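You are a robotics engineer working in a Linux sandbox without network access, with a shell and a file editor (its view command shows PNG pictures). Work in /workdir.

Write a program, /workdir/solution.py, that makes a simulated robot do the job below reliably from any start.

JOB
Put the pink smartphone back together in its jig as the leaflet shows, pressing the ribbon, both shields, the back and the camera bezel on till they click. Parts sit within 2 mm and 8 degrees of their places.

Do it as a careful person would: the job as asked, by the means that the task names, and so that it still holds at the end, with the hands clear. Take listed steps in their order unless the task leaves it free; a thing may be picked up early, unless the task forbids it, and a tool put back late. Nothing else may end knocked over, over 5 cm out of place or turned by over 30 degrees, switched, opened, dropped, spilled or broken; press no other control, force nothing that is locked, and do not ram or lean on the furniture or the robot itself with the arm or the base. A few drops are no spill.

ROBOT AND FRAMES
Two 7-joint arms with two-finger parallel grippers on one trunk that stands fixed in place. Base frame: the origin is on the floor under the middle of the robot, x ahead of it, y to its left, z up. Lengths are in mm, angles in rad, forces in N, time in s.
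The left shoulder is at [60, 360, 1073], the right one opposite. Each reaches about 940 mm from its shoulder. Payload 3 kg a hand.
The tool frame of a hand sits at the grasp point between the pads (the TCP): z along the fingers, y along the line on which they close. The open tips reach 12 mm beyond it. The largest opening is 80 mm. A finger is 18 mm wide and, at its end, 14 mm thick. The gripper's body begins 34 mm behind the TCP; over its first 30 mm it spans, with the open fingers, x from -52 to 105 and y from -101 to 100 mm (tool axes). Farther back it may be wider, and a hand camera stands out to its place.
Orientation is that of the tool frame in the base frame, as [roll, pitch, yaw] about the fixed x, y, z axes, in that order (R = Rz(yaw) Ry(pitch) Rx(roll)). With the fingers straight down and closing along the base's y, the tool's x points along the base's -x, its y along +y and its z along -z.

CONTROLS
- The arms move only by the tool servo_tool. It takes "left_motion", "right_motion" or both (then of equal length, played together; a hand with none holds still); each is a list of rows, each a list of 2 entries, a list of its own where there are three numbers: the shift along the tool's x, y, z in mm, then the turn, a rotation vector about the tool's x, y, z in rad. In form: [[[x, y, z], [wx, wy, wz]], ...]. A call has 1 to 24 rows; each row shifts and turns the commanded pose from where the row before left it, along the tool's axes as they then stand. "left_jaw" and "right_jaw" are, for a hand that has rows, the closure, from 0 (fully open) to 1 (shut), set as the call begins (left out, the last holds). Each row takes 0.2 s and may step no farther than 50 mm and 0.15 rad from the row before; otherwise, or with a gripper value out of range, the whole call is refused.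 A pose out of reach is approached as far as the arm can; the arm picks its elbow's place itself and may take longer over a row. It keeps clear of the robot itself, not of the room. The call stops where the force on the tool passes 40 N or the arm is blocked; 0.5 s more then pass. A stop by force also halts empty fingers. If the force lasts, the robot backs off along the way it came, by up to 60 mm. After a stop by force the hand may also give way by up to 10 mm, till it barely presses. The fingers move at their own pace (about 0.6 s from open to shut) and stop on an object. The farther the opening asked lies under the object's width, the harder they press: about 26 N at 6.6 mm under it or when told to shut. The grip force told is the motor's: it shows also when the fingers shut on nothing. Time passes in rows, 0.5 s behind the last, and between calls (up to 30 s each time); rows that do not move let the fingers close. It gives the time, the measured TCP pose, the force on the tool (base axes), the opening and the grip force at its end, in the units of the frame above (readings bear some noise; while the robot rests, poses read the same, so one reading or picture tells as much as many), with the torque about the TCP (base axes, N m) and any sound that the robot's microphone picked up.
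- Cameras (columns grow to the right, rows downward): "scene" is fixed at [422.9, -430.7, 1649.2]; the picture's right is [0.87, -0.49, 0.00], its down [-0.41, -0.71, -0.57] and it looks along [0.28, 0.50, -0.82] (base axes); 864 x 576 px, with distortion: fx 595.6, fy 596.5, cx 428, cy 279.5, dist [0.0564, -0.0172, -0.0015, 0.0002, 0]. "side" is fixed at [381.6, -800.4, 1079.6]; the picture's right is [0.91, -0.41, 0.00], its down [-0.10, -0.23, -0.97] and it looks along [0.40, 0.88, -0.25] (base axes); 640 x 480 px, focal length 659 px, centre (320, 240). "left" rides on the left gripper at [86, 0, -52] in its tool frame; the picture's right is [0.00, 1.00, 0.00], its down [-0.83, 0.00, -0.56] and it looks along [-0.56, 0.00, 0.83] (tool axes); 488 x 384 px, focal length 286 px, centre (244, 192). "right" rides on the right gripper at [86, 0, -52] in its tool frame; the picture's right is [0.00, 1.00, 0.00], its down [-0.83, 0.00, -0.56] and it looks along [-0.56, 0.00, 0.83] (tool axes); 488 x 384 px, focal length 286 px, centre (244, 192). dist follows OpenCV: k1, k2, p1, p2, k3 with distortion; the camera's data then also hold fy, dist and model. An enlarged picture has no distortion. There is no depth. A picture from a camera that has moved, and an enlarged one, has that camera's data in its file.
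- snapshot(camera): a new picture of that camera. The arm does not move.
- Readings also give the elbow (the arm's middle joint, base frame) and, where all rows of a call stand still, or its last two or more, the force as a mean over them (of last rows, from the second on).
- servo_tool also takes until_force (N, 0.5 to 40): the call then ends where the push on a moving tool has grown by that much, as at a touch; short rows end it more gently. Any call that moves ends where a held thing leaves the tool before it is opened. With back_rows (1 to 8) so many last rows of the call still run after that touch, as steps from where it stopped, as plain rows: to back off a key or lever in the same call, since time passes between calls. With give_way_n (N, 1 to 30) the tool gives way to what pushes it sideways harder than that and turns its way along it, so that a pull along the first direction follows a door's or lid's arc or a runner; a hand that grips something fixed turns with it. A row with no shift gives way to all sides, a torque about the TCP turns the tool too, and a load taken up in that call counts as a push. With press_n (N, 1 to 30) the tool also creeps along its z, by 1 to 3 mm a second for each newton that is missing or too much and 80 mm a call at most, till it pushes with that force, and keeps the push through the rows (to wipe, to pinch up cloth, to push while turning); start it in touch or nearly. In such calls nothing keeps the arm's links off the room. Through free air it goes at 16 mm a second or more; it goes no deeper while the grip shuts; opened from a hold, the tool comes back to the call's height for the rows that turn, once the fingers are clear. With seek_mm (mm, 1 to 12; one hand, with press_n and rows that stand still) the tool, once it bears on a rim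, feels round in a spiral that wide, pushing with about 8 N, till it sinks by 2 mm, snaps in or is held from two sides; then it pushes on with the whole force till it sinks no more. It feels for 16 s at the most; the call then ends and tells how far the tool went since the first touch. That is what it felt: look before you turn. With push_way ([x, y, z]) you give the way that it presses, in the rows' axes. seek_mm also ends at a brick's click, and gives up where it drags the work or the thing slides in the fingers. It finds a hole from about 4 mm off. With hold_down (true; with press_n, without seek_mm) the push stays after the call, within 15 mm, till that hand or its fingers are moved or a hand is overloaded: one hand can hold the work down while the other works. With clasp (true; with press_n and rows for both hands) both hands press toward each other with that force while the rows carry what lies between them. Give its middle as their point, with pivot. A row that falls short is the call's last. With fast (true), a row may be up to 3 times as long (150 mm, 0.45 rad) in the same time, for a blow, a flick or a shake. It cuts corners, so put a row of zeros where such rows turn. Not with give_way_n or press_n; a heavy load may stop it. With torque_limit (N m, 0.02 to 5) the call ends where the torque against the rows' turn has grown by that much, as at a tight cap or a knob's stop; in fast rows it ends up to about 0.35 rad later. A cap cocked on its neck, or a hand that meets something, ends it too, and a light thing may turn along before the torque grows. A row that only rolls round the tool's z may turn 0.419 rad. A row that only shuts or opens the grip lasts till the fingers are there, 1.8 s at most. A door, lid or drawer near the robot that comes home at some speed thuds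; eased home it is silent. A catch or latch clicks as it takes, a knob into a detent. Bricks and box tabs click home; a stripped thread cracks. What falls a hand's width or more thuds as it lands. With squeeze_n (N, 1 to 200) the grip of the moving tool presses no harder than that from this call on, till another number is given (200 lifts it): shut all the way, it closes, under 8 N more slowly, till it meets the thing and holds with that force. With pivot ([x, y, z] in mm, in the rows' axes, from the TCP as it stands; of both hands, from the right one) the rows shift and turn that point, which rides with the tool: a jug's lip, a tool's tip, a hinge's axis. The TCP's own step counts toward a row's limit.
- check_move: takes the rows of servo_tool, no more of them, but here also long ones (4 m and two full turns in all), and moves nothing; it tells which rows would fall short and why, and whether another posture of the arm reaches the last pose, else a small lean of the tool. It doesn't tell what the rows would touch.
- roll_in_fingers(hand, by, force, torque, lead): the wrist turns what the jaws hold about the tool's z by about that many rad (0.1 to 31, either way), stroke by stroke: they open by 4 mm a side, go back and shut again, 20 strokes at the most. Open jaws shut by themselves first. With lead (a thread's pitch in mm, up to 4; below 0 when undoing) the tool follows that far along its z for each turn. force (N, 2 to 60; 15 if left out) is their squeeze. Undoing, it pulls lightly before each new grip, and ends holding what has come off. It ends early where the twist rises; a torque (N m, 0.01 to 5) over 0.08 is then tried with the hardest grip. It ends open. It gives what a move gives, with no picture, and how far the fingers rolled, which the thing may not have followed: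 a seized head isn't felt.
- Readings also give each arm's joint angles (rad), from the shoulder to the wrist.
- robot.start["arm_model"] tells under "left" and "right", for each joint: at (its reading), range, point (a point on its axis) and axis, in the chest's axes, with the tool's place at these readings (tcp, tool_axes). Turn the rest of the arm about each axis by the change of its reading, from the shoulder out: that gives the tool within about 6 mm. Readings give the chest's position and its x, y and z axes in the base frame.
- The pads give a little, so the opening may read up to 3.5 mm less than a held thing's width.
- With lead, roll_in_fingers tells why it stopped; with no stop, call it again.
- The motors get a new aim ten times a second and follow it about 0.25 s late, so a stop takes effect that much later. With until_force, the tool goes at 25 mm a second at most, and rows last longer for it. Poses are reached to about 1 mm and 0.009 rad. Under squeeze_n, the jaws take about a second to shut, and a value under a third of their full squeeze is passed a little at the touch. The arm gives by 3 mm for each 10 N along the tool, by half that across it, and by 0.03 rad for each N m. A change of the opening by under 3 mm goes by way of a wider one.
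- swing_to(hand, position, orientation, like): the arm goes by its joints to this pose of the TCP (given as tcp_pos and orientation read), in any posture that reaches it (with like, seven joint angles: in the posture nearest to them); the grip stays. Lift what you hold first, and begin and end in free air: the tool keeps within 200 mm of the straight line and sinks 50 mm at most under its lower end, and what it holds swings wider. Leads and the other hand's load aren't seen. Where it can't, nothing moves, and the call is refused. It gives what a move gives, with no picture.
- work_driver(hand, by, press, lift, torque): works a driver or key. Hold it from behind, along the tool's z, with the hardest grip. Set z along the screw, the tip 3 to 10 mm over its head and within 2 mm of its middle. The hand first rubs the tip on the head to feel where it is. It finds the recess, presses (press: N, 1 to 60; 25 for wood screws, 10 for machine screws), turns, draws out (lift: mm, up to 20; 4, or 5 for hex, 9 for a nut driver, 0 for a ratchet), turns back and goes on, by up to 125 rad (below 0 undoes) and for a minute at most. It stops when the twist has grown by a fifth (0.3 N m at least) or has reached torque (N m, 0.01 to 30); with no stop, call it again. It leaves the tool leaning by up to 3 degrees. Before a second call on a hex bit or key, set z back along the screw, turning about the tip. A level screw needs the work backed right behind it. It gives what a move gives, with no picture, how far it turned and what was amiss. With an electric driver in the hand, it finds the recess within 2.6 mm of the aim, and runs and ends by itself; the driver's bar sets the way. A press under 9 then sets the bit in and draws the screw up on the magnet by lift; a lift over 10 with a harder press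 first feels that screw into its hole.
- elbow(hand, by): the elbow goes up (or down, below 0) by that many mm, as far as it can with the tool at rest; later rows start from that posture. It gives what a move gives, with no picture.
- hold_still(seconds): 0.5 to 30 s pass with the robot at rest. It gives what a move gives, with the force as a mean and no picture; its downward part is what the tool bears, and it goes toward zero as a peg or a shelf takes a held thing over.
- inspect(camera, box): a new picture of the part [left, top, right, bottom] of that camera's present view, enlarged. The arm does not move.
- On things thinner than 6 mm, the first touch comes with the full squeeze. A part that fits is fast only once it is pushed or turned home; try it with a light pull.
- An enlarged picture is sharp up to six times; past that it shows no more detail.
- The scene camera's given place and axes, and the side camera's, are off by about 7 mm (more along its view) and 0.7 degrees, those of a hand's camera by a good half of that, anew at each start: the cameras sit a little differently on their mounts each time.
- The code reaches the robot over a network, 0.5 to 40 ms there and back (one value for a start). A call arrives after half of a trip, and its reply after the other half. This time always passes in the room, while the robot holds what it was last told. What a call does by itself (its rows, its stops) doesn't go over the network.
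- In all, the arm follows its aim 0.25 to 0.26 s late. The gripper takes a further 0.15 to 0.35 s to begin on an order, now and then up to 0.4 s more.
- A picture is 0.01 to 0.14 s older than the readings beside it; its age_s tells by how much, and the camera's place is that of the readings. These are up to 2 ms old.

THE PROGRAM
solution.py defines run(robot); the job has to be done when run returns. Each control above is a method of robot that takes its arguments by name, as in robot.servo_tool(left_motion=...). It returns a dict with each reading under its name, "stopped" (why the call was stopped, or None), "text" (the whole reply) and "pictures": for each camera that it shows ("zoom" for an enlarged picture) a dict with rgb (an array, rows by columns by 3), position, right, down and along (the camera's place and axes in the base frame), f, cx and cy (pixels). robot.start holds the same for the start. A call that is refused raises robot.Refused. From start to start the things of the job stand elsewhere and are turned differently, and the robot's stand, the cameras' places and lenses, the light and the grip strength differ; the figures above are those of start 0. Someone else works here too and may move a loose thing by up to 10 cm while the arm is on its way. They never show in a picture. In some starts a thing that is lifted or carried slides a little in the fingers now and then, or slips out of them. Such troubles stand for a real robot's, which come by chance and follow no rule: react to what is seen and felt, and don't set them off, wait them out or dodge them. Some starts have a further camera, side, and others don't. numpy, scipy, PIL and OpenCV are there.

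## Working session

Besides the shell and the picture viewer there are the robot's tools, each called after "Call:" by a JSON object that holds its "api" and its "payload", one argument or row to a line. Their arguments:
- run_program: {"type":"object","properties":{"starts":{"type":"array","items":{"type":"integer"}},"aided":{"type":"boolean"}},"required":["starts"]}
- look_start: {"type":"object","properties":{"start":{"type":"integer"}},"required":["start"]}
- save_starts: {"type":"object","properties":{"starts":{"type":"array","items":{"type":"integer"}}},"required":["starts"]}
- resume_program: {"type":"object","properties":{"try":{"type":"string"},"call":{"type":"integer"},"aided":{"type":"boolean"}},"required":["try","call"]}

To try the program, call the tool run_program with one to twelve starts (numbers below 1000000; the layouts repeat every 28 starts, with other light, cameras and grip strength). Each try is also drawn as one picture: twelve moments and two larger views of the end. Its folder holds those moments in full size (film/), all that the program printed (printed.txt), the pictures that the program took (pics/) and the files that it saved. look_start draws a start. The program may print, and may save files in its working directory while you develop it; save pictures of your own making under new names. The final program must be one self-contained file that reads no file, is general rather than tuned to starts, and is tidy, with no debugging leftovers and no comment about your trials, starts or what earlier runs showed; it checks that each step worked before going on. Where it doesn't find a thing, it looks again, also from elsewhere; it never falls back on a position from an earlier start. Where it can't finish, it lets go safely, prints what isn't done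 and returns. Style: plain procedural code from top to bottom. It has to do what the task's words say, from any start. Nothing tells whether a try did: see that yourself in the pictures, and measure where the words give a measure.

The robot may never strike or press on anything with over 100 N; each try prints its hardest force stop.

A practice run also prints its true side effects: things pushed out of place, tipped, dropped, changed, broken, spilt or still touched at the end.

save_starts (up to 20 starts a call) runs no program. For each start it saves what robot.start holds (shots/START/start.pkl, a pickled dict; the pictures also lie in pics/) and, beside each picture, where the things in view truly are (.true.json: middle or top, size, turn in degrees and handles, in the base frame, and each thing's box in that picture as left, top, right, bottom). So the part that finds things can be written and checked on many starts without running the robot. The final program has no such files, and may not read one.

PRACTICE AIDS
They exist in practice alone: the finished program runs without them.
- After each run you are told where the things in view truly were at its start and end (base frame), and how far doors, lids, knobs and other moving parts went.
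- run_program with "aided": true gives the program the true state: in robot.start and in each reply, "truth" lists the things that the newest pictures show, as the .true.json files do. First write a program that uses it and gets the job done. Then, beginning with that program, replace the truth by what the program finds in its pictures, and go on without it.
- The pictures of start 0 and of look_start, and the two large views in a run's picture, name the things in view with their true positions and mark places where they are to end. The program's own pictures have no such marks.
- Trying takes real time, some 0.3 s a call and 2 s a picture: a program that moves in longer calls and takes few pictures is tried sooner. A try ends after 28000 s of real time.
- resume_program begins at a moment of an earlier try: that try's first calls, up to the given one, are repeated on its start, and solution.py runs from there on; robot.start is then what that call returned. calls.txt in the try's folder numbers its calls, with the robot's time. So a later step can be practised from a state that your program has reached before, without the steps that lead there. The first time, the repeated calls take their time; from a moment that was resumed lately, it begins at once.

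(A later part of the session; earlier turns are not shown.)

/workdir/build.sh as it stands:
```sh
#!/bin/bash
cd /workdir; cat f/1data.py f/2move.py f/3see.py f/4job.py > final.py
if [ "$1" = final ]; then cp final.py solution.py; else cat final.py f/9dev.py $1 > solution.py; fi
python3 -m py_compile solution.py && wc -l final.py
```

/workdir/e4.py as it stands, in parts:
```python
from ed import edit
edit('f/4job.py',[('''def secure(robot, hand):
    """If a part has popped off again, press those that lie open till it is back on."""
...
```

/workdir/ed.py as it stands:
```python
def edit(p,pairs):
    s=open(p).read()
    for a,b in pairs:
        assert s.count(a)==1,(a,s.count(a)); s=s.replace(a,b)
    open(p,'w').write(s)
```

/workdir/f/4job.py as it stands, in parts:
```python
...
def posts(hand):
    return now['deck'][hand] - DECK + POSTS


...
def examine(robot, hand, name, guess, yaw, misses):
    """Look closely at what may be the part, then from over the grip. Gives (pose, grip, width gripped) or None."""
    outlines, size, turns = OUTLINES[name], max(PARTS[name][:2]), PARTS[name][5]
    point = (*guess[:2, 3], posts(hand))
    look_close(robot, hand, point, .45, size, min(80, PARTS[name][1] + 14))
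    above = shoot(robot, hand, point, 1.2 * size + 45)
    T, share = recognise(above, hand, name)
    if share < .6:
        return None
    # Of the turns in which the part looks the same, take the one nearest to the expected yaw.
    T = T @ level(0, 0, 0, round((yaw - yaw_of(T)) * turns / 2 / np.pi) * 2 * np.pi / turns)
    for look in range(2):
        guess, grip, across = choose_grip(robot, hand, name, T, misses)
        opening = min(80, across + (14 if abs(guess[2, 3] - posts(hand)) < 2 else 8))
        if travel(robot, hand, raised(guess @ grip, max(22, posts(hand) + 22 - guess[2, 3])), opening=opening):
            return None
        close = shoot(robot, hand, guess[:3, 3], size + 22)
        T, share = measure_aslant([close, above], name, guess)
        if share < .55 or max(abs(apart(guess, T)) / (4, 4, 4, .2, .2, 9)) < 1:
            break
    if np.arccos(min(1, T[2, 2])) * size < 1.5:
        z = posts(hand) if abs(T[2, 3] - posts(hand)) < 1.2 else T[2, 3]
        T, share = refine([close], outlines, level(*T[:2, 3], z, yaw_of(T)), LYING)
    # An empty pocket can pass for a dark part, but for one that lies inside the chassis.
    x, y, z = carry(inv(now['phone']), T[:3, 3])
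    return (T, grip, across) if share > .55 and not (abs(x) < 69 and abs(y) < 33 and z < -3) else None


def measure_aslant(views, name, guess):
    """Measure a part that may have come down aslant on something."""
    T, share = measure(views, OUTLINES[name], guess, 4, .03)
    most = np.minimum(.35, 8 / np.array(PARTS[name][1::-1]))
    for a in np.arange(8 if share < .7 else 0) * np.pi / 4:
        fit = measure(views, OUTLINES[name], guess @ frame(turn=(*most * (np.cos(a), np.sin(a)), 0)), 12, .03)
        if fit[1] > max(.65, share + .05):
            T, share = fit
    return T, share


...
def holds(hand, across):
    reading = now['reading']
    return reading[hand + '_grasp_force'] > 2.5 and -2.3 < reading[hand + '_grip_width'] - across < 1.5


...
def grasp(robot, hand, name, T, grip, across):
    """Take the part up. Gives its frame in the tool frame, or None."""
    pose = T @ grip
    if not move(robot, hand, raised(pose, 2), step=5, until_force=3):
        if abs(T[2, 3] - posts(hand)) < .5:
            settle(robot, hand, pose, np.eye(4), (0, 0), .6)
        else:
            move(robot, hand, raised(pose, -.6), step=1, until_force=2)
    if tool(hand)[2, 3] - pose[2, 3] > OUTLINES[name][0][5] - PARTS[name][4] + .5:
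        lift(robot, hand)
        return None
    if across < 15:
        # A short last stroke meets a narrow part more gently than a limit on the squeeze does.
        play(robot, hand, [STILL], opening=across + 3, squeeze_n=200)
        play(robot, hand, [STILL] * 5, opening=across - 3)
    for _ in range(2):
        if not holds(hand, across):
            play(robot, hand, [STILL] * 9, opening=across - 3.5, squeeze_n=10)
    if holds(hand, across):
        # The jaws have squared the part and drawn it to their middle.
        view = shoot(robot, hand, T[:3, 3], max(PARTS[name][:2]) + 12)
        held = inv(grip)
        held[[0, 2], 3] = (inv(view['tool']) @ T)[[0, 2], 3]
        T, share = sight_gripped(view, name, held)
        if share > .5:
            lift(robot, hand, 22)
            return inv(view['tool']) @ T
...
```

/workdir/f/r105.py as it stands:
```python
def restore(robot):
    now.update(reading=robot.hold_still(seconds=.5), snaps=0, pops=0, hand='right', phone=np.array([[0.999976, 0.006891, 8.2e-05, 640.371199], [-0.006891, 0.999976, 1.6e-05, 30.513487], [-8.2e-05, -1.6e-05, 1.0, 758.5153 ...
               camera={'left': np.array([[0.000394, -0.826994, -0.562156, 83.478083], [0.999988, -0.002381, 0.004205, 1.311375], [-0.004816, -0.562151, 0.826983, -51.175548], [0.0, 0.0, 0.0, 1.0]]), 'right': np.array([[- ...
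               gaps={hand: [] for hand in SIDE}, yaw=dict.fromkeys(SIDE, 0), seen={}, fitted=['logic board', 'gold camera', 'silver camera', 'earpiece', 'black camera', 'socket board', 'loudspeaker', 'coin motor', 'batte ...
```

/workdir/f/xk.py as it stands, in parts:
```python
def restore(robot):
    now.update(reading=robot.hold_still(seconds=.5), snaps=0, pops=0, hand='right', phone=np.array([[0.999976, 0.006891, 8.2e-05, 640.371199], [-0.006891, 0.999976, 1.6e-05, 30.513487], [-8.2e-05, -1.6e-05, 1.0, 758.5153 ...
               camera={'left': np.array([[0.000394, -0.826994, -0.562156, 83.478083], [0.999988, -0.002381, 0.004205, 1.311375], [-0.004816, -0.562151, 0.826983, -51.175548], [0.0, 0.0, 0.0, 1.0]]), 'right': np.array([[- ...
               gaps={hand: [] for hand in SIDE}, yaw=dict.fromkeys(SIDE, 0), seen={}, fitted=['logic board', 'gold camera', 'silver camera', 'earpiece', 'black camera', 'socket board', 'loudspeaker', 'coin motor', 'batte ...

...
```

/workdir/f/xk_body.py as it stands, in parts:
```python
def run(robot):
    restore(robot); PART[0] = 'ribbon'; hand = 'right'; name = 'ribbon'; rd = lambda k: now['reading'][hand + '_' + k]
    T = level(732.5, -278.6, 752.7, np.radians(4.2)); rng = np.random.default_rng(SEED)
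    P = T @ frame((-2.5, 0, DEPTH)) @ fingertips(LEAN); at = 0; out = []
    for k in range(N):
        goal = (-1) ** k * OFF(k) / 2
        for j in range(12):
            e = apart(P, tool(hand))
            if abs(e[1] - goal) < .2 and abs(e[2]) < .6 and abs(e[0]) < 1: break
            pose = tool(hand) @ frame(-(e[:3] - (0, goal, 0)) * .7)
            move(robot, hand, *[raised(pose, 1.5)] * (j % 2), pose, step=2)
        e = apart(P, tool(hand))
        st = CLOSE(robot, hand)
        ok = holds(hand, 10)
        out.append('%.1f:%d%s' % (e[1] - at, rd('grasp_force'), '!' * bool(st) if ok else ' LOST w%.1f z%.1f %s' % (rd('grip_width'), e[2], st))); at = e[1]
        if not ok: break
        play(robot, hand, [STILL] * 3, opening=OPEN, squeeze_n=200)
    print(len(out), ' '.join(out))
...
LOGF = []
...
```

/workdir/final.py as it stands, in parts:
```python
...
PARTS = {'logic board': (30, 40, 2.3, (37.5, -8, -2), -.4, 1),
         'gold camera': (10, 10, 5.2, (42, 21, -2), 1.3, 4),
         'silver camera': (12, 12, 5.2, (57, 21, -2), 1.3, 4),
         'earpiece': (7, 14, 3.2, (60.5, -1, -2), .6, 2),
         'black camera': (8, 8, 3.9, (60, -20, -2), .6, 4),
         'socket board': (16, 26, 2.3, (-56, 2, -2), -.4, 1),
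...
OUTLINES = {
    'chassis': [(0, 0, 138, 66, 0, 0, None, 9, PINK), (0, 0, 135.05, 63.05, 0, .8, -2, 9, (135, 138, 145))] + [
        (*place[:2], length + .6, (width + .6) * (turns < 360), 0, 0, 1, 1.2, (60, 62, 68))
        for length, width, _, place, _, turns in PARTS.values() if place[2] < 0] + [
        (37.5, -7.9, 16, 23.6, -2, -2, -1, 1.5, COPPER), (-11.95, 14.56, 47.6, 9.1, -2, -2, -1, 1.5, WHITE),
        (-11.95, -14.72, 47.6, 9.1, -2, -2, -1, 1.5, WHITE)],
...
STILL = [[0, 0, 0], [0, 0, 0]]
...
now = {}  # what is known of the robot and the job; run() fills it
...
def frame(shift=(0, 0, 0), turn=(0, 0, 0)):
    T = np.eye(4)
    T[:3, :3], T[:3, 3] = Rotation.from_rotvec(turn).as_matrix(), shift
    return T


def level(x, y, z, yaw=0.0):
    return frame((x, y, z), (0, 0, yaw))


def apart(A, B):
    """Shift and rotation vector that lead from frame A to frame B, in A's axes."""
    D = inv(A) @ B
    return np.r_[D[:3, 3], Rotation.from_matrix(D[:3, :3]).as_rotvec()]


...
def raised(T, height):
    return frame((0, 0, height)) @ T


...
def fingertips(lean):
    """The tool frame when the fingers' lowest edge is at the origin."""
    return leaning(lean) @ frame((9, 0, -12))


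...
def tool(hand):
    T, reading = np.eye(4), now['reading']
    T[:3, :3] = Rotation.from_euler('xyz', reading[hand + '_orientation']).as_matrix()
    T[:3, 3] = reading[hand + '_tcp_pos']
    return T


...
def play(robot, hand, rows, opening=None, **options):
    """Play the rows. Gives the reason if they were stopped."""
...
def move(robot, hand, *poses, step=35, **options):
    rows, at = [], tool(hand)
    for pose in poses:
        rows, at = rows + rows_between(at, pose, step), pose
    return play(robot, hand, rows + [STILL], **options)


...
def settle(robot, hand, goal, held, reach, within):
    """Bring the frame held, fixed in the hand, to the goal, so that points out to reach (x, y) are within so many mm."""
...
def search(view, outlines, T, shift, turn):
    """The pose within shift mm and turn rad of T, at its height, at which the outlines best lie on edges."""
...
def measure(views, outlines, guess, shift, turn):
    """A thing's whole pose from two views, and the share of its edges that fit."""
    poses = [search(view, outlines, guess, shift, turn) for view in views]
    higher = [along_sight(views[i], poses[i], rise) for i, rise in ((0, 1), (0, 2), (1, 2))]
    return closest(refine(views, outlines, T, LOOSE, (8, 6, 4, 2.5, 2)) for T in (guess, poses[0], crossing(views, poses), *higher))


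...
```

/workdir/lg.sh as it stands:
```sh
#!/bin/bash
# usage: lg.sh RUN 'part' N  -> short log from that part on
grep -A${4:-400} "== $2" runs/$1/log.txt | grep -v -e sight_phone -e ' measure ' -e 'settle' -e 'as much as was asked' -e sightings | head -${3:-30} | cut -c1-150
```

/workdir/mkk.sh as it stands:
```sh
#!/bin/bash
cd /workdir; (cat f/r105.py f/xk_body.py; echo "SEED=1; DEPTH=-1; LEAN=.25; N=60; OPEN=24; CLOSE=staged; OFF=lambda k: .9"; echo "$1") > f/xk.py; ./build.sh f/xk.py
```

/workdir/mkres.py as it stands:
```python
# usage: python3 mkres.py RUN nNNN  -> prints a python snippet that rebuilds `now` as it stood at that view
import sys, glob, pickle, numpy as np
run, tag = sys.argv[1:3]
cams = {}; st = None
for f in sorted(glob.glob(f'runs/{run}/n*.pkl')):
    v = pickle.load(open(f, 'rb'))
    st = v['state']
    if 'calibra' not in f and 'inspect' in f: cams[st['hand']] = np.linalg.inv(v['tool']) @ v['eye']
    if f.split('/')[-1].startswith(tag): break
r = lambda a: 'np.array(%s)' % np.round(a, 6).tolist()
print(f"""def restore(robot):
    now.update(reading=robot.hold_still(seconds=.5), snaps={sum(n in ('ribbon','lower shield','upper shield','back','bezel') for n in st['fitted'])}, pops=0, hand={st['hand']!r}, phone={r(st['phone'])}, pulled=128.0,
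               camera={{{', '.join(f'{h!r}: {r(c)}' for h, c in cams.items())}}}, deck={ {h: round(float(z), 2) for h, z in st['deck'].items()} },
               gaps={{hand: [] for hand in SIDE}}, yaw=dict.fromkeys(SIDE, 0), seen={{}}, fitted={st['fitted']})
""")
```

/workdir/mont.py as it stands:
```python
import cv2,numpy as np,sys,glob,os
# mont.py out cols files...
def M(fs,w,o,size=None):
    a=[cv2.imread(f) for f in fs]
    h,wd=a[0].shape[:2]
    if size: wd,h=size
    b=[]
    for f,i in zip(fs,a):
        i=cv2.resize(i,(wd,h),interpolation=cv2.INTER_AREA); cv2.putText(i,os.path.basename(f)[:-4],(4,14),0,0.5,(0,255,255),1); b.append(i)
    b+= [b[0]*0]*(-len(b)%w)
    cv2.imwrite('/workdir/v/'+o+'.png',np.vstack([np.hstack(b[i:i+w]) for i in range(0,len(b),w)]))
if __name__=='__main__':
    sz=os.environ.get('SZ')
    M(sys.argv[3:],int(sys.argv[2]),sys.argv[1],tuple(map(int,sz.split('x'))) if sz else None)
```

```bash
cd /workdir && python3 - <<'EOF'
from ed import edit
edit('f/4job.py', [("""    if across < 15:
        # A short last stroke meets a narrow part more gently than a limit on the squeeze does.
        play(robot, hand, [STILL], opening=across + 3, squeeze_n=200)
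        play(robot, hand, [STILL] * 5, opening=across - 3)
    for _ in range(2):
        if not holds(hand, across):
            play(robot, hand, [STILL] * 9, opening=across - 3.5, squeeze_n=10)
""", """    for _ in range(2):
        if not holds(hand, across):
            play(robot, hand, [STILL] * 9, opening=across - 3.5, squeeze_n=10 if across > 15 else 6)
"""), ("            settle(robot, hand, pose, np.eye(4), (0, 0), .6)\n        else:", "            settle(robot, hand, pose, np.eye(4), (0, 0), .6 if across > 15 else .35)\n        else:")])
EOF
grep -A9 "== black" runs/070_start131/log.txt | cut -c1-200; ls runs/070_start131 | grep black | head -4; cat runs/071_start131/printed.txt runs/072_start131/printed.txt runs/073_start131/printed.txt | cut -c1-400
```

```text
 260 c174  == black camera
 266 c176 ... recognise n054 (<734.7 293.6 751.9 y67.0> 0.90) None
 268 c179 ... measure n055 (<734.9 293.7 753.0 y-22.0 t2.4> 0.71)
 268 c179 .. examine (<734.7 293.9 752.7 y-22.4> 8 0.82)
 272 c181 .. settle 1 [-0.21 0.31 -0.29 | 0.2 -0.2 -0.2] 
 273 c182 .. !  stopped in row 1 (left hand): the force on the tool passed its limit at 40 N (the readings <739.0 291.2 769.2 y-22.2 t14.4> w 4.40 F (0.60 0.10 -0.60) 
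 279 c185 . grasp False w 17.60 0.00 0.82
 281 c187 ... recognise n056 (<737.5 296.4 746.7 y-16.2> 0.33) None
 281 c187 .. examine None
 287 c192 .. survey 734.66 293.92
n054_blackc_examine.jpg
n054_blackc_examine.pkl
n055_blackc_examine.jpg
n055_blackc_examine.pkl
271.5 [737.2, 292.4, 767.5] [-3.14, -0.246, -0.386] w 21.6 g 0.1 F [0.7, 0.3, -0.1] None
273.3 [739.1, 291.3, 769.3] [-3.14, -0.251, -0.387] w 7.0 g 0.0 F [-0.3, 1.4, -0.5] stopped in row 1 (left hand): the force on the tool passed its limit at 40 N (the readings are from after the stop); the commanded pose is now the measured one
time_s: 273.3
left_tcp_pos: [739.1, 291.3, 769.3]
left_orientation: [-3.14, -0.251, -0.387]
left_wrist_force: [-0.3, 1.4, -0.5]
left_mean force: [-0.12, -0.24, 0.53]
left_wrist_torque: [-0.03, 0.02, -0.02]
left_grip_width: 7.0
left_grasp_force: 0.0
left_joint angles: [-0.394, 0.885, 0.483, 1.78, -0.705, 0.389, -3.007]
left_elbow: [342.7, 438.4, 1218.0]
right_tcp_pos: [479.9, -340.1, 999.9]
right_orientation: [3.141, -0.3, 0.003]
right_wrist_force: [0.4, 0.1, 0.7]
right_mean force: [0.34, 0.24, 0.1]
right_wrist_torque: [-0.03, -0.02, -0.01]
right_grip_width: 79.8
right_grasp_force: 0.0
right_joint angles: [0.148, -0.401, -0.115, 2.789, -0.122, 0.454, -3.007]
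right_elbow: [11.7, -375.2, 1396.1
273.4 [737.3, 292.4, 767.5] [-3.14, -0.246, -0.386] w 15.7 g 0.1 F [0.3, 0.7, -0.3] None
275.6 [737.3, 292.4, 767.5] [-3.14, -0.246, -0.386] w 11.5 g 0.0 F [0.9, 0.4, -0.6] None
277.1 [737.3, 292.4, 767.5] [-3.14, -0.246, -0.386] w 9.5 g 0.0 F [0.1, 0.2, -0.5] None
279.1 [737.3, 292.4, 767.5] [-3.14, -0.246, -0.386] w 7.5 g 15.7 F [-0.1, 0.4, -0.2] None
LOST 12 stage stopped in row 3 (left hand): the held thing left the tool; the commanded pose is now the measured one 7.1 [20.9, 21.1, 21.3]
cur t 3.8 w 6.7-7.8 18/18/18 6/6/6 14/14/14 31/31/31 27/27/26 33/32/32 31/30/31 29/29/28 17/18/18 29/28/29 6/6/6 29/29/30 5/5/4
stage t 4.5 w 6.8-7.8 19/19/20 16/16/16 28/28/29 14/15/14 29/29/29 13/13/13 13/13/13 13/14/14 5/5/5 14/14/13 31/31/31 21/21/21 20/21/21
pos5.5 t 2.8 w 6.6-7.6 32/33/32 31/31/31 7/7/7 32/33/33 7/6/7 30/30/29 32/31/31 30/30/30 9/8/8 31/31/31 7/7/7 6/6/6
stagepos t 3.7 w 7.1-7.8 6/6/6 7/7/6 9/9/9 7/7/8 9/9/9 6/6/6 7/6/7 7/7/7 10/10/10 6/7/6 7/8/7 7/7/8
sq3 t 4.1 w 6.7-7.8 29/29/29 5/5/5 4/4/5 32/32/32 4/4/4 4/5/4 31/30/31 4/5/4 31/32/32 33/32/32 30/30/30 33/32/32
shut6 t 3.9 w 6.7-7.6 14/14/15 30/30/30 8/8/8 15/15/15 9/8/8 30/30/30 29/28/29 29/29/29 28/28/28 28/28/28 29/30/29 18/18/18
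```

```bash
cd /workdir && cat >> f/xk_body.py <<'EOF'
def hybrid(robot, hand):
    rd = lambda k: now['reading'][hand + '_' + k]
    play(robot, hand, [STILL] * 3, opening=ACROSS + PRE, squeeze_n=6); LOGF.append('%.0f/%.1f' % (rd('grasp_force'), rd('grip_width')))
    if len(LOGF) == 20: print(*LOGF)
    return play(robot, hand, [STILL] * 5, opening=ACROSS - UNDER, squeeze_n=200)
ACROSS = 10
EOF
sed -i 's/holds(hand, 10)/holds(hand, ACROSS)/' f/xk_body.py
./mkk.sh "N=60; CLOSE=hybrid; PRE=.8; UNDER=2.8; OFF=lambda k: 1.0"
```

```text
1071 final.py
```

Call:
{"api": "resume_program", "payload": {
  "try": "066_start105",
  "call": 358
}}

```text
start 105: the program ran to its end; ended at 773 s after 202 calls; force stops 0; side effects: pr jig was pushed out of place; pr flex is still touched; picture: runs/083_start105/film.png
truly, at the start (base frame, mm): blue logic board middle [796.0, 315.0, 754.0], turned -100.0 degrees; green socket board middle [784.0, 252.0, 754.0], turned -100.0 degrees; loudspeaker module middle [774.0, 199.0, 755.0], turned -100.0 degrees; large silver camera middle [736.0, 332.0, 756.0], turned -100.0 degrees; gold wide camera middle [725.0, 275.0, 756.0], turned -100.0 degrees; small black camera middle [715.0, 218.0, 755.0], turned -100.0 degrees; red earpiece middle [681.0, 343.0, 755.0], turned -100.0 degrees; coin motor middle [670.0, 285.0, 755.0], turned -100.0 degrees; silver flat battery middle [741.0, -202.0, 755.0], turned -86.0 degrees; orange ribbon strip middle [733.0, -279.0, 753.0], turned -86.0 degrees; steel upper shield middle [647.0, -209.0, 755.0], turned -86.0 degrees; black lower shield middle [610.0, -276.0, 755.0], turned -86.0 degrees; pink back shell middle [705.0, -365.0, 756.0], turned -86.0 degrees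; camera bezel middle [660.0, 228.0, 754.0], turned -100.0 degrees; teal sorting board middle [689.0, -284.0, 748.0], turned -86.0 degrees; white sorting board middle [725.0, 275.0, 746.0], turned -100.0 degrees
truly, at the end (base frame, mm): blue logic board middle [678.0, 22.0, 758.0], turned -90.0 degrees; green socket board middle [585.0, 33.0, 758.0], turned -90.0 degrees; loudspeaker module middle [585.0, 10.0, 759.0], turned -90.0 degrees; large silver camera middle [698.0, 51.0, 760.0], turned -91.0 degrees; gold wide camera middle [683.0, 51.0, 760.0], turned -91.0 degrees; small black camera middle [701.0, 10.0, 759.0], turned -90.0 degrees; red earpiece middle [701.0, 30.0, 759.0], turned -91.0 degrees; coin motor middle [585.0, 54.0, 759.0], turned -90.0 degrees; silver flat battery middle [629.0, 30.0, 759.0], turned -90.0 degrees; orange ribbon strip middle [733.0, -279.0, 755.0], turned -63.0 degrees; steel upper shield middle [647.0, -209.0, 755.0], turned -86.0 degrees; black lower shield middle [610.0, -276.0, 755.0], turned -86.0 degrees; pink back shell middle [705.0, -365.0, 756.0], turned -86.0 degrees; camera bezel middle [660.0, 228.0, 754.0], turned -100.0 degrees; teal sorting board middle [689.0, -284.0, 748.0], turned -86.0 degrees; aluminium phone jig middle [641.0, 30.0, 749.0], turned -90.0 degrees
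0/10.8 0/11.3 0/10.3 0/10.5 0/10.9 0/12.2 0/10.3 0/11.4 0/11.4 0/10.3 0/13.3 0/10.1 0/11.5 0/11.3 0/9.8 0/12.3 0/11.8 0/11.7 0/12.2 0/11.3
29 0.6:9 -1.3:21 1.0:10 -0.9:21 1.1:21 -1.0:11 1.1:10 -0.9:12 0.6:9 -0.8:9 0.9:10 -0.8:9 0.8:9 -0.9:10 0.8:9 -0.8:10 0.9:11 -0.8:13 0.8:9 -1.1:9 1.1:9 -0.9:9 0.7:9 -0.7:10 1.1:20 -1.0:20 0.9:21 -1.1:13 0.9:0 LOST w6.3 z0.3 stopped in row 5 (right hand): the held thing left the tool; the commanded pose is now the measured one
```

```bash
cd /workdir && python3 mkres.py 070_start131 n055 > f/r131.py && cat > f/xl_body.py <<'EOF'
def run(robot):
    restore(robot); hand = 'left'; rd = lambda k: now['reading'][hand + '_' + k]
    T = level(734.7, 293.9, 752.7, np.radians(-22.4)); at = 0; out = []
    for k in range(N):
        P = T @ frame((-2.5, 0, DEPTH(k))) @ fingertips(.25); goal = (-1) ** k * .2
        for j in range(12):
            e = apart(P, tool(hand))
            if abs(e[1] - goal) < .3 and abs(e[2]) < .35 and abs(e[0]) < 1: break
            pose = tool(hand) @ frame(-(e[:3] - (0, goal, 0)) * .7)
            move(robot, hand, *[raised(pose, 1.5)] * (j % 2), pose, step=2)
        e = apart(P, tool(hand)); z = (inv(T) @ tool(hand) @ inv(fingertips(.25)))[2, 3]
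        st = play(robot, hand, [STILL] * 9, opening=4.5, squeeze_n=6)
        ok = 6 < rd('grip_width') < 8.3 and 'limit' not in (st or '')
        out.append('%.1f:%d%s' % (z, rd('grasp_force'), '!' * bool(st) if ok else ' LOST w%.1f y%.1f %s' % (rd('grip_width'), e[1] - at, st))); at = e[1]
        if not ok: break
        play(robot, hand, [STILL] * 4, opening=22)
    print(len(out), ' '.join(out))
EOF
(cat f/r131.py f/xl_body.py; echo "N=70; DEPTH=lambda k: .8 + k * .02") > f/xl.py; ./build.sh f/xl.py
```

```text
1071 final.py
```

Call:
{"api": "resume_program", "payload": {
  "try": "070_start131",
  "call": 181
}}

```text
start 131: the program ran to its end; ended at 792 s after 275 calls; force stops 0; side effects: pr jig was pushed out of place; picture: runs/084_start131/film.png
truly, at the start (base frame, mm): blue logic board middle [835.0, 370.0, 754.0], turned -113.0 degrees; green socket board middle [810.0, 312.0, 754.0], turned -113.0 degrees; loudspeaker module middle [789.0, 262.0, 755.0], turned -113.0 degrees; large silver camera middle [781.0, 400.0, 756.0], turned -113.0 degrees; gold wide camera middle [758.0, 347.0, 756.0], turned -113.0 degrees; small black camera middle [735.0, 294.0, 755.0], turned -113.0 degrees; red earpiece middle [729.0, 422.0, 755.0], turned -113.0 degrees; coin motor middle [706.0, 369.0, 755.0], turned -113.0 degrees; silver flat battery middle [808.0, -74.0, 755.0], turned -93.0 degrees; orange ribbon strip middle [790.0, -149.0, 753.0], turned -93.0 degrees; steel upper shield middle [715.0, -68.0, 755.0], turned -93.0 degrees; black lower shield middle [669.0, -129.0, 755.0], turned -93.0 degrees; pink back shell middle [751.0, -231.0, 756.0], turned -93.0 degrees; camera bezel middle [683.0, 316.0, 754.0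], turned -113.0 degrees; white sorting board middle [758.0, 347.0, 746.0], turned -113.0 degrees; teal sorting board middle [746.0, -148.0, 748.0], turned -93.0 degrees
truly, at the end (base frame, mm): blue logic board middle [677.0, 72.0, 758.0], turned -90.0 degrees; green socket board middle [810.0, 312.0, 754.0], turned -113.0 degrees; loudspeaker module middle [789.0, 262.0, 755.0], turned -113.0 degrees; large silver camera middle [696.0, 101.0, 760.0], turned -90.0 degrees; gold wide camera middle [681.0, 101.0, 760.0], turned -90.0 degrees; small black camera middle [735.0, 294.0, 755.0], turned -112.0 degrees; red earpiece middle [700.0, 79.0, 759.0], turned -90.0 degrees; coin motor middle [706.0, 369.0, 755.0], turned -113.0 degrees; silver flat battery middle [808.0, -74.0, 755.0], turned -93.0 degrees; orange ribbon strip middle [790.0, -149.0, 753.0], turned -93.0 degrees; steel upper shield middle [715.0, -68.0, 755.0], turned -93.0 degrees; black lower shield middle [669.0, -129.0, 755.0], turned -93.0 degrees; pink back shell middle [751.0, -231.0, 756.0], turned -93.0 degrees; camera bezel middle [683.0, 316.0, 754.0], turned -113.0 degrees; white sorting board middle [758.0, 347.0, 746.0], turned -113.0 degrees; pink phone chassis middle [639.0, 80.0, 757.0], turned -90.0 degrees
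70 1.0:17 0.9:26 0.6:30 1.2:29 0.9:6 1.1:4 1.1:28 0.8:7 0.8:30 1.2:15 1.2:9 1.1:32 1.1:8 1.1:21 1.1:27 1.1:13 1.1:8 1.1:32 1.1:28 1.1:28 1.1:28 1.1:28 1.1:18 1.1:8 1.1:9 1.2:32 1.4:14 1.4:8 1.3:22 1.3:29 1.6:16 1.3:26 1.5:25 1.3:29 1.3:28 1.6:28 1.3:8 1.5:32 1.7:16 1.7:4 1.7:8 1.7:30 1.7:16 1.7:30 1.7:29 1.7:16 1.7:26 1.7:6 1.7:23 1.7:13 1.7:30 1.7:28 1.7:14 1.7:25 1.7:28 1.7:29 1.7:28 1.7:29 1.7:18 1.7:15 1.7:32 1.7:7 1.7:22 2.3:27 2.3:6 3.1:30 2.4:15 2.2:7 2.2:21 2.2:7
```

```bash
cd /workdir && ./lg.sh 077_start137 'back' 26; echo; ./lg.sh 077_start145 'upper' 14; echo; ./lg.sh 077_start136 'silver' 12; echo; grep -h "\.\. examine (" runs/0{48,49,54,6[5-9],70,77}*/log.txt | awk '{s=$NF; gsub(/\)/,"",s); if (s<0.72) print s}' | sort | uniq -c | tr '\n' ' '
```

```text
 586 c433  == back
 590 c435 ... recognise n123 (<818.8 -376.6 752.7 y27.5> 1.00) None
 593 c438 .. examine (<819.0 -376.7 753.0 y27.6> 66 1.00)
 602 c444 . grasp [0.56 0.10 -0.15 | -0.0 -0.1 0.1] w 65.30 7.70 1.00
 604 c445 ... !  stopped in row 10 (right hand): the held thing left the tool; the commanded pose is now th <731.2 -167.8 797.1 y8.3 t14.4> w 62.10 F 
 604 c445 .. travel stopped in row 10 (right hand): the held thing left the tool; the commanded pose is now the measured one <691.7 -78.8 797.6 y-0.1 
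 604 c445 . deliver False
 608 c448 ... recognise n126 (None 0) 
 608 c448 .. examine None
 615 c450 .. survey 728.53 -168.00
 621 c452 ... recognise n128 (<786.8 -304.1 749.3 y19.5> 0.94) None
 624 c455 .. examine (<786.8 -304.1 748.7 y19.7 t4.9> 66 1.00)
 632 c460 . grasp [-0.48 0.03 -1.46 | -0.0 0.0 -0.0] w 65.30 8.10 1.00
 637 c464 .. sight_held n132  at [0.09 0.70 5.08 | -0.1 -0.3 -0.0] 0.97
 646 c473 .. sight_held n133  at [0.22 0.16 2.54 | -0.1 -0.2 -0.0] 0.97
 649 c475 . deliver True
 655 c479 .. inspect_place [-0.20 -0.94 0.44 | 0.2 -0.0 -0.0]
 667 c483 .. press None
 667 c483 . seat back True
 667 c483  fit False
 667 c483  review None
 671 c485  == bezel
 674 c487 ... recognise n136 (<725.8 207.1 752.7 y29.2> 1.00) None
 677 c490 .. examine (<726.2 207.2 752.7 y29.3> 17 1.00)
 685 c495 . grasp [-0.29 -0.16 -0.41 | -0.0 -0.0 -0.0] w 16.60 7.80 0.96
 690 c499 .. sight_held n140  at [0.30 0.52 7.28 | -0.0 0.1 0.2] 1.00

 574 c434  == upper shield
 577 c436 ... recognise n116 (<724.3 -84.2 752.8 y-7.9> 1.00) None
 579 c439 .. examine (<724.0 -84.5 752.9 y-7.9> 44 1.00)
 591 c448 . grasp [0.14 -0.07 -0.05 | -0.1 0.3 -0.0] w 40.90 0.10 0.87
 591 c448 . deliver False
 595 c451 ... recognise n119 (<726.7 -84.9 752.9 y-18.2> 1.00) None
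 597 c454 .. examine (<726.7 -85.1 752.8 y-18.3> 44 1.00)
 610 c464 . grasp [-0.25 -0.04 0.03 | 0.0 0.0 0.1] w 44.00 8.10 0.87
 615 c468 .. sight_held n123  at [-0.00 -0.21 8.04 | -0.2 -0.1 -0.1] 0.90
 623 c475 .. sight_held n124  at [-0.06 0.18 3.62 | -0.1 -0.1 -0.1] 0.93
 627 c477 . deliver True
 631 c481 .. inspect_place [0.27 0.06 1.41 | 0.1 0.1 0.1]
 644 c485 .. press None
 644 c485 . seat upper shield True

 161 c105  == silver camera
 164 c107 ... recognise n036 (<735.4 234.8 752.8 y91.3> 0.37) None
 164 c107 .. examine None
 167 c109 ... recognise n037 (<759.4 348.1 753.3 y80.6> 0.83) None
 169 c112 .. examine (<758.5 347.3 752.2 y-11.7 t12.8> 12 0.53)
 182 c119 . grasp False w 22.30 0.10 0.47
 184 c121 ... recognise n040 (<759.7 347.8 755.9 y82.0> 0.85) None
 186 c124 .. examine (<759.3 347.8 752.8 y-10.5> 12 0.77)
 194 c130 . grasp [-0.53 -0.13 0.05 | 0.0 0.0 -0.0] w 11.70 10.70 0.89
 200 c134 .. sight_held n044  at [-0.57 -0.79 6.83 | 0.2 -0.0 0.1] 0.78
 207 c142 .. sight_held n045  at [-0.38 0.02 2.57 | 0.2 -0.0 0.2] 0.76
 207 c143 .. sight_held n046  at [-0.31 0.01 2.54 | 0.2 -0.0 0.2] 0.76

      1 0.29       1 0.41       1 0.47       1 0.53       1 0.55       1 0.57       2 0.59       2 0.60       1 0.61       1 0.63       4 0.65       2 0.66       4 0.67       4 0.69       4 0.70       7 0.71 
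```

```bash
cd /workdir && grep -A22 "== silver" runs/077_start136/log.txt | cut -c1-150; SZ=366x288 python3 mont.py a 4 runs/077_start136/n03[7-9]*.jpg runs/077_start136/n04[0-4]*.jpg
```

```text
 161 c105  == silver camera
 164 c107 ... recognise n036 (<735.4 234.8 752.8 y91.3> 0.37) None
 164 c107 .. examine None
 167 c109 ... recognise n037 (<759.4 348.1 753.3 y80.6> 0.83) None
 169 c112 ... measure n038 (<759.5 347.6 752.9 y-9.1 t3.9> 0.60)
 169 c112 ... measure n038 (<759.5 348.5 752.7 y-12.0 t7.2> 0.57)
 169 c112 ... measure n038 (<758.9 348.5 752.0 y-12.1 t6.6> 0.58)
 169 c112 ... measure n038 (<757.4 347.8 752.0 y-9.8 t21.3> 0.53)
 169 c112 ... measure n038 (<758.0 347.3 752.0 y-12.2 t17.2> 0.64)
 169 c112 ... measure n038 (<758.5 347.3 752.2 y-11.7 t12.8> 0.66)
 169 c112 ... measure n038 (<759.8 347.2 753.3 y-9.9 t12.0> 0.59)
 169 c112 ... measure n038 (<759.8 348.3 751.4 y-12.0 t11.3> 0.52)
 169 c112 ... measure n038 (<759.7 348.5 752.8 y-10.8 t7.3> 0.53)
 169 c112 .. examine (<758.5 347.3 752.2 y-11.7 t12.8> 12 0.53)
 182 c119 . grasp False w 22.30 0.10 0.47
 184 c121 ... recognise n040 (<759.7 347.8 755.9 y82.0> 0.85) None
 186 c124 ... measure n041 (<759.3 347.9 752.7 y-8.8 t1.4> 0.78)
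 186 c124 .. examine (<759.3 347.8 752.8 y-10.5> 12 0.77)
 190 c126 .. settle 1 [0.48 -0.01 0.14 | -0.3 0.1 0.2] 
 194 c130 . grasp [-0.53 -0.13 0.05 | 0.0 0.0 -0.0] w 11.70 10.70 0.89
 198 c132 .. sight_phone n043 [0.19 -0.32 -0.01 | 0.0 0.0 -0.0] 1.00
 200 c134 .. sight_held n044  at [-0.57 -0.79 6.83 | 0.2 -0.0 0.1] 0.78
 200 c134 .. sight_phone n044 [-0.05 -0.04 0.01 | -0.0 -0.0 -0.0] 0.92
```

View /workdir/v/a.png

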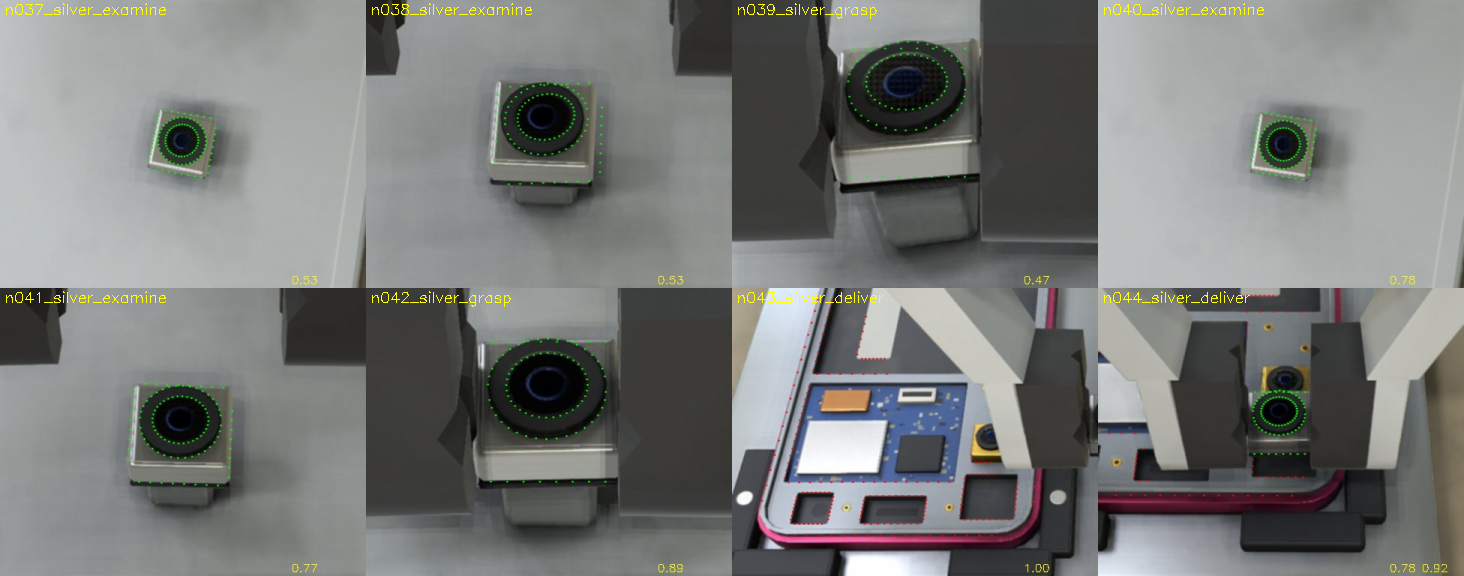

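```bash
cd /workdir && cat > t37.py <<'EOF'
import re, glob
for f in sorted(glob.glob('runs/0[4-7]*/log.txt')):
    part = ''; ms = []; L = open(f).read().split('\n')
    for i, l in enumerate(L):
        if ' == ' in l: part = l.split('== ')[1]
        m = re.search(r'measure (n\d+) \((<.*>) (\d\.\d+)\)', l)
        if m: ms.append((m[1], m[2], float(m[3]))); continue
        for tag in sorted({x[0] for x in ms}):
            g = [x for x in ms if x[0] == tag]
            if len(g) >= 9:
                b = max(g[1:], key=lambda x: x[2]); nxt = next((x for x in L[i:i + 8] if ' grasp ' in x), '')
                print(f[5:-8], part, tag, g[0][1][13:], g[0][2], '->', b[1][13:], b[2], 'grasp', 'False' if 'False' in nxt else nxt[-4:])
        ms = []
EOF
python3 t37.py
```

```text
050_start71 coin motor n001 58.8 y-88.2 t6.2> 0.66 -> 59.6 y-88.2 t23.5> 0.85 grasp 0.68
052_start71  n011 753.1 y-0.0 t0.7> 0.69 -> 753.2 y0.7 t6.4> 0.76 grasp 
052_start71  n021 752.4 y2.0 t1.0> 0.65 -> 751.7 y-0.9 t11.4> 0.73 grasp 
054_start87 gold camera n028 753.6 y-26.0 t2.3> 0.68 -> 753.1 y-25.5 t2.7> 0.68 grasp 0.87
054_start87 silver camera n037 759.7 y-23.1 t4.1> 0.38 -> 750.3 y-22.5 t14.2> 0.36 grasp 0.91
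054_start89 silver camera n038 752.9 y-0.6 t3.1> 0.69 -> 752.7 y-0.7 t3.8> 0.77 grasp 0.80
054_start89 black camera n057 52.6 y92.4 t19.0> 0.44 -> 53.9 y87.3 t13.0> 0.47 grasp 
054_start90 black camera n063 754.6 y0.0 t5.3> 0.54 -> 756.8 y-0.3 t14.7> 0.57 grasp 
054_start90 black camera n069 746.9 y0.7 t1.8> 0.45 -> 757.8 y-0.3 t7.7> 0.62 grasp 
054_start90 black camera n072 750.1 y-0.5 t5.5> 0.52 -> 757.0 y-0.7 t19.9> 0.72 grasp False
054_start90 black camera n073 758.4 y88.5 t16.8> 0.67 -> 757.0 y89.4 t7.6> 0.54 grasp False
054_start96 black camera n054 53.2 y5.6 t7.0> 0.63 -> 53.3 y6.6 t7.3> 0.62 grasp 0.90
066_start100 earpiece n045 753.5 y-0.1 t2.7> 0.69 -> 752.5 y-0.1 t6.2> 0.83 grasp 0.72
066_start102 earpiece n085 740.5 y0.0 t6.3> 0.56 -> 740.5 y-0.6 t6.6> 0.61 grasp 
066_start102 earpiece n091 748.4 y-1.2 t15.6> 0.65 -> 761.4 y2.8 t24.2> 0.67 grasp 
066_start102 earpiece n092 755.7 y-0.5 t14.7> 0.67 -> 761.1 y-0.2 t16.2> 0.62 grasp 
066_start102 earpiece n096 740.3 y-0.5 t3.4> 0.56 -> 749.5 y-5.0 t16.4> 0.57 grasp 
066_start102 earpiece n110 761.9 y-0.2 t8.6> 0.63 -> 755.3 y-0.4 t14.2> 0.65 grasp False
066_start102 earpiece n111 763.5 y0.5 t13.1> 0.49 -> 763.5 y2.9 t35.0> 0.68 grasp False
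066_start102 earpiece n136 759.2 y0.7 t7.7> 0.63 -> 759.0 y2.8 t23.8> 0.7 grasp 
066_start103 socket board n138 56.7 y-0.0 t2.9> 0.59 -> 60.8 y-0.3 t16.1> 0.51 grasp 
066_start103 socket board n144 56.7 y-0.1 t2.5> 0.59 -> 60.5 y-0.4 t15.4> 0.54 grasp 
066_start103 socket board n146 56.6 y-0.0 t0.6> 0.5 -> 59.9 y-0.5 t17.4> 0.52 grasp 
066_start103 socket board n159 56.9 y-0.2 t3.5> 0.58 -> 56.4 y-0.1 t8.3> 0.51 grasp False
066_start106 earpiece n046 753.3 y-37.7 t1.8> 0.66 -> 754.3 y-38.2 t8.4> 0.78 grasp 0.81
066_start106 black camera n057 752.3 y-37.1 t1.8> 0.68 -> 752.2 y-37.1 t2.0> 0.69 grasp 0.90
066_start107 black camera n062 753.4 y-18.9 t3.4> 0.64 -> 750.9 y-20.0 t0.9> 0.64 grasp 0.83
066_start107 loudspeaker n078 754.0 y-19.7 t0.8> 0.68 -> 754.0 y-19.6 t1.8> 0.73 grasp 0.66
066_start107 coin motor n086 753.3 y-19.7 t0.6> 0.67 -> 752.8 y-19.3 t12.3> 0.75 grasp 0.48
067_start115 silver camera n040 752.8 y-25.3 t2.1> 0.67 -> 752.9 y-22.5 t4.9> 0.7 grasp 0.92
069_start117 gold camera n030 753.2 y-0.3 t1.4> 0.68 -> 753.2 y-0.4 t1.7> 0.68 grasp 0.81
069_start117 black camera n056 752.9 y-0.8 t1.5> 0.69 -> 752.9 y-0.9 t1.2> 0.69 grasp 0.74
069_start117 bezel n133 753.0 y-1.1 t2.6> 0.65 -> 753.0 y-1.1 t1.8> 0.66 grasp 0.93
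070_start126 silver camera n038 753.1 y2.5 t2.0> 0.69 -> 752.9 y4.0 t8.2> 0.68 grasp 0.88
070_start126 loudspeaker n073 753.6 y1.6 t1.1> 0.68 -> 753.6 y1.7 t1.1> 0.8 grasp 0.98
070_start130 silver camera n037 753.7 y17.6 t4.3> 0.7 -> 753.8 y17.8 t4.6> 0.67 grasp 0.84
070_start133 silver camera n037 752.9 y-10.3 t3.4> 0.64 -> 753.1 y-5.6 t9.5> 0.67 grasp 0.91
074_start105 silver camera n041 753.0 y-10.7> 0.7 -> 752.8 y-6.7 t5.3> 0.68 grasp 0.93
074_start131 gold camera n029 753.0 y-22.7 t0.7> 0.68 -> 753.3 y-27.1 t4.3> 0.64 grasp 
074_start131 black camera n065 753.4 y-21.9 t2.3> 0.61 -> 753.4 y-22.5 t1.2> 0.65 grasp 0.90
077_start136 silver camera n038 752.9 y-9.1 t3.9> 0.6 -> 752.2 y-11.7 t12.8> 0.66 grasp False
077_start143 silver camera n038 759.5 y-22.5 t4.7> 0.36 -> 751.3 y-23.0 t18.0> 0.36 grasp 0.86
077_start143 black camera n058 754.0 y-25.3 t3.2> 0.66 -> 754.0 y-24.7 t3.9> 0.67 grasp 0.80
077_start143 ribbon n113  744.1 y-19.5 t7.7> 0.56 ->  744.1 y-19.4 t9.0> 0.56 grasp False
077_start143 ribbon n124  745.0 y-19.7 t10.1> 0.52 ->  754.9 y-19.1 t48.1> 0.53 grasp 
077_start143 ribbon n135  744.5 y-19.7 t8.6> 0.53 ->  744.2 y-19.7 t7.8> 0.55 grasp 
077_start143 ribbon n137  742.4 y71.8 t40.0> 0.55 ->  747.9 y71.0 t7.1> 0.65 grasp 
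077_start143 ribbon n138  746.8 y-109.2 t13.5> 0.52 ->  745.5 y-107.0 t41.8> 0.56 grasp 
077_start143 ribbon n142  745.6 y-19.7 t11.6> 0.55 ->  745.9 y-19.8 t11.7> 0.55 grasp 
```

```bash
cd /workdir && grep -A16 "== silver" runs/077_start143/log.txt | cut -c1-150; grep -h -B1 "examine None" runs/0{69,70,77}*/log.txt | grep recognise | awk '{print $NF, $(NF-1)}' | sort | uniq -c | tr '\n' ' '; SZ=366x288 python3 mont.py a 4 runs/077_start143/n03[7-9]*.jpg runs/077_start143/n040*.jpg
```

```text
 179 c118  == silver camera
 182 c120 ... recognise n036 (<746.1 208.5 753.0 y99.7> 0.40) None
 182 c120 .. examine None
 185 c122 ... recognise n037 (<722.8 284.4 759.9 y66.9> 0.61) None
 188 c125 ... measure n038 (<722.5 284.2 759.5 y-22.5 t4.7> 0.36)
 188 c125 ... measure n038 (<722.8 286.2 751.3 y-23.0 t18.0> 0.36)
 188 c125 ... measure n038 (<723.0 284.9 761.2 y-19.9 t4.5> 0.32)
 188 c125 ... measure n038 (<722.1 284.7 761.2 y-24.7 t10.7> 0.30)
 188 c125 ... measure n038 (<720.2 283.5 751.1 y-22.9 t15.9> 0.34)
 188 c125 ... measure n038 (<720.7 283.0 750.7 y-25.3 t14.5> 0.34)
 188 c125 ... measure n038 (<723.6 283.6 762.4 y-24.7 t11.4> 0.36)
 188 c125 ... measure n038 (<723.3 283.9 753.8 y-25.6 t11.1> 0.35)
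 188 c125 ... measure n038 (<726.4 283.1 758.7 y-24.4 t13.8> 0.34)
 188 c125 .. examine None
 194 c127 ... recognise n039 (<569.2 60.4 759.3 y-30.3> 0.25) None
 194 c127 .. examine None
 198 c129 ... recognise n040 (<797.6 311.6 753.2 y-26.3 t0.6> 0.80) None
     13 0) (None       1 None 0.15)       1 None 0.17)       2 None 0.18)       2 None 0.19)       1 None 0.20)       3 None 0.22)       1 None 0.23)       1 None 0.24)       2 None 0.25)       1 None 0.26)       3 None 0.27)       3 None 0.28)       1 None 0.29)       2 None 0.31)       2 None 0.33)       1 None 0.34)       1 None 0.35)       1 None 0.36)       2 None 0.37)       4 None 0.38)       3 None 0.39)       4 None 0.40)       6 None 0.41)       4 None 0.42)       5 None 0.43)       6 None 0.44)       2 None 0.45)       1 None 0.46)       1 None 0.47)       1 None 0.48)       2 None 0.49)       4 None 0.50)       2 None 0.51)       1 None 0.52)       1 None 0.55)       1 None 0.56)       1 None 0.58)       2 None 0.59)       1 None 0.60) 
```

View /workdir/v/a.png

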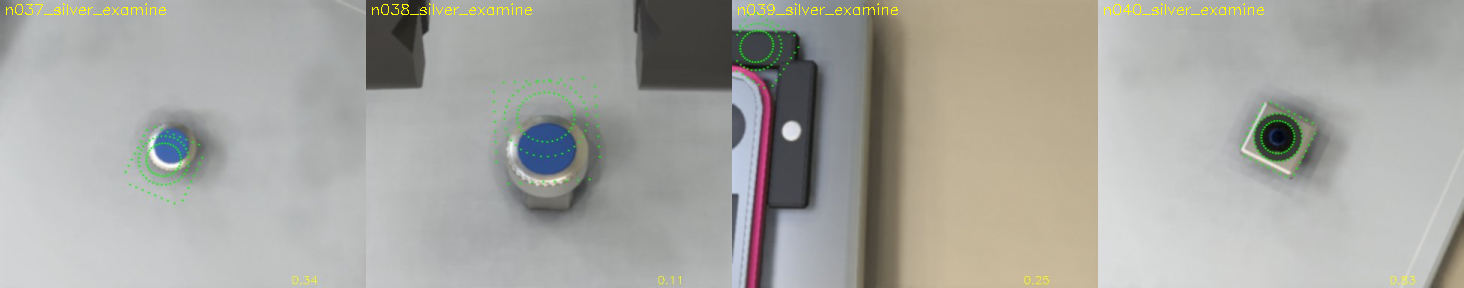

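```bash
cd /workdir && python3 - <<'EOF'
from ed import edit
edit('f/4job.py', [("measure_aslant([close, above], name, guess)", "measure_aslant([close, above], hand, name, guess)"),
("""def measure_aslant(views, name, guess):
    \"\"\"Measure a part that may have come down aslant on something.\"\"\"
    T, share = measure(views, OUTLINES[name], guess, 4, .03)
    most = np.minimum(.35, 8 / np.array(PARTS[name][1::-1]))
    for a in np.arange(8 if share < .7 else 0) * np.pi / 4:
""", """def measure_aslant(views, hand, name, guess):
    \"\"\"Measure a part that, unless it stands on its post, may have come down aslant on something.\"\"\"
    T, share = measure(views, OUTLINES[name], guess, 4, .03)
    if share > (.57 if abs(T[2, 3] - posts(hand)) < 1.2 else .7):
        return T, share
    most = np.minimum(.35, 8 / np.array(PARTS[name][1::-1]))
    for a in np.arange(8) * np.pi / 4:
""")])
EOF
./build.sh; for f in runs/0{3,4,5,6,7}*/printed.txt; do if grep -q "Not done" $f; then echo "$(basename $(dirname $f)): $(grep 'Not done' $f | cut -c10-70) | $(grep '^calls' $f | cut -c18-130)"; fi; done; grep -l together runs/0{4,5,6,7}*/printed.txt | wc -l
```

```text
1073 final.py
048_start61:  the coin motor is not to be found; the coin motor is not fit | 6 coin m:find
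049_start71:  the coin motor is not to be found; the coin motor is not fit | 6 coin m:stopped in row 3 (left ha coin m:find unwind
054_start90:  a part has popped off and will not click home | 7 black :find black :stopped in row 5 (left ha upper :pop upper :pop upper :pop back:pop back:pop back:pop bezel:
054_start92:  the coin motor is not to be found; the coin motor is not fit | 8 coin m:find unwind
066_start102:  the earpiece lies out of reach; the earpiece is not fitted;  | 9 unwind earpie:nudge earpie:nudge earpie:nudge earpie:nudge earpie:find earpie:nudge earpie:nudge earpie:nudge e
066_start104:  the socket board is not to be found; the socket board is not | 1 review ribbon:nudge ribbon:nudge ribbon:pop ribbon:nudge ribbon:nudge unwind socket:find
066_start105:  the ribbon is not to be found; the ribbon is not fitted; the | 7 review ribbon:find unwind
066_start108:  the socket board is not to be found; the socket board is not | 5 black :nudge socket:nudge review batter:nudge ribbon:nudge ribbon:pop ribbon:nudge ribbon:nudge ribbon:nudge un
066_start109:  the socket board is not to be found; the socket board is not | 3 socket:nudge review ribbon:nudge ribbon:pop ribbon:nudge ribbon:nudge ribbon:nudge unwind socket:find unwind un
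066_start90:  the socket board is not to be found; the socket board is not | 1 silver:stopped in row 3 (left ha review batter:nudge ribbon:nudge ribbon:pop ribbon:nudge ribbon:nudge ribbon:p
070_start131:  the black camera is not to be found; the black camera is not | 4 black :find
074_start105:  the ribbon is not to be found; the ribbon is not fitted; the | 42 gold c:find silver:find earpie:find black :find loudsp:find coin m:find ribbon:stopped in row 5 (right h ribbo
077_start136:  the ribbon will not go into its place; the ribbon is not fit | 4 silver:find review ribbon:find ribbon:nudge ribbon:nudge ribbon:find ribbon:nudge ribbon:nudge ribbon:find ribb
077_start141:  the right camera cannot be calibrated; the logic board is no | 
077_start143:  the ribbon is not to be found; the ribbon is not fitted; the | 8 ribbon:find ribbon:find unwind
86
```

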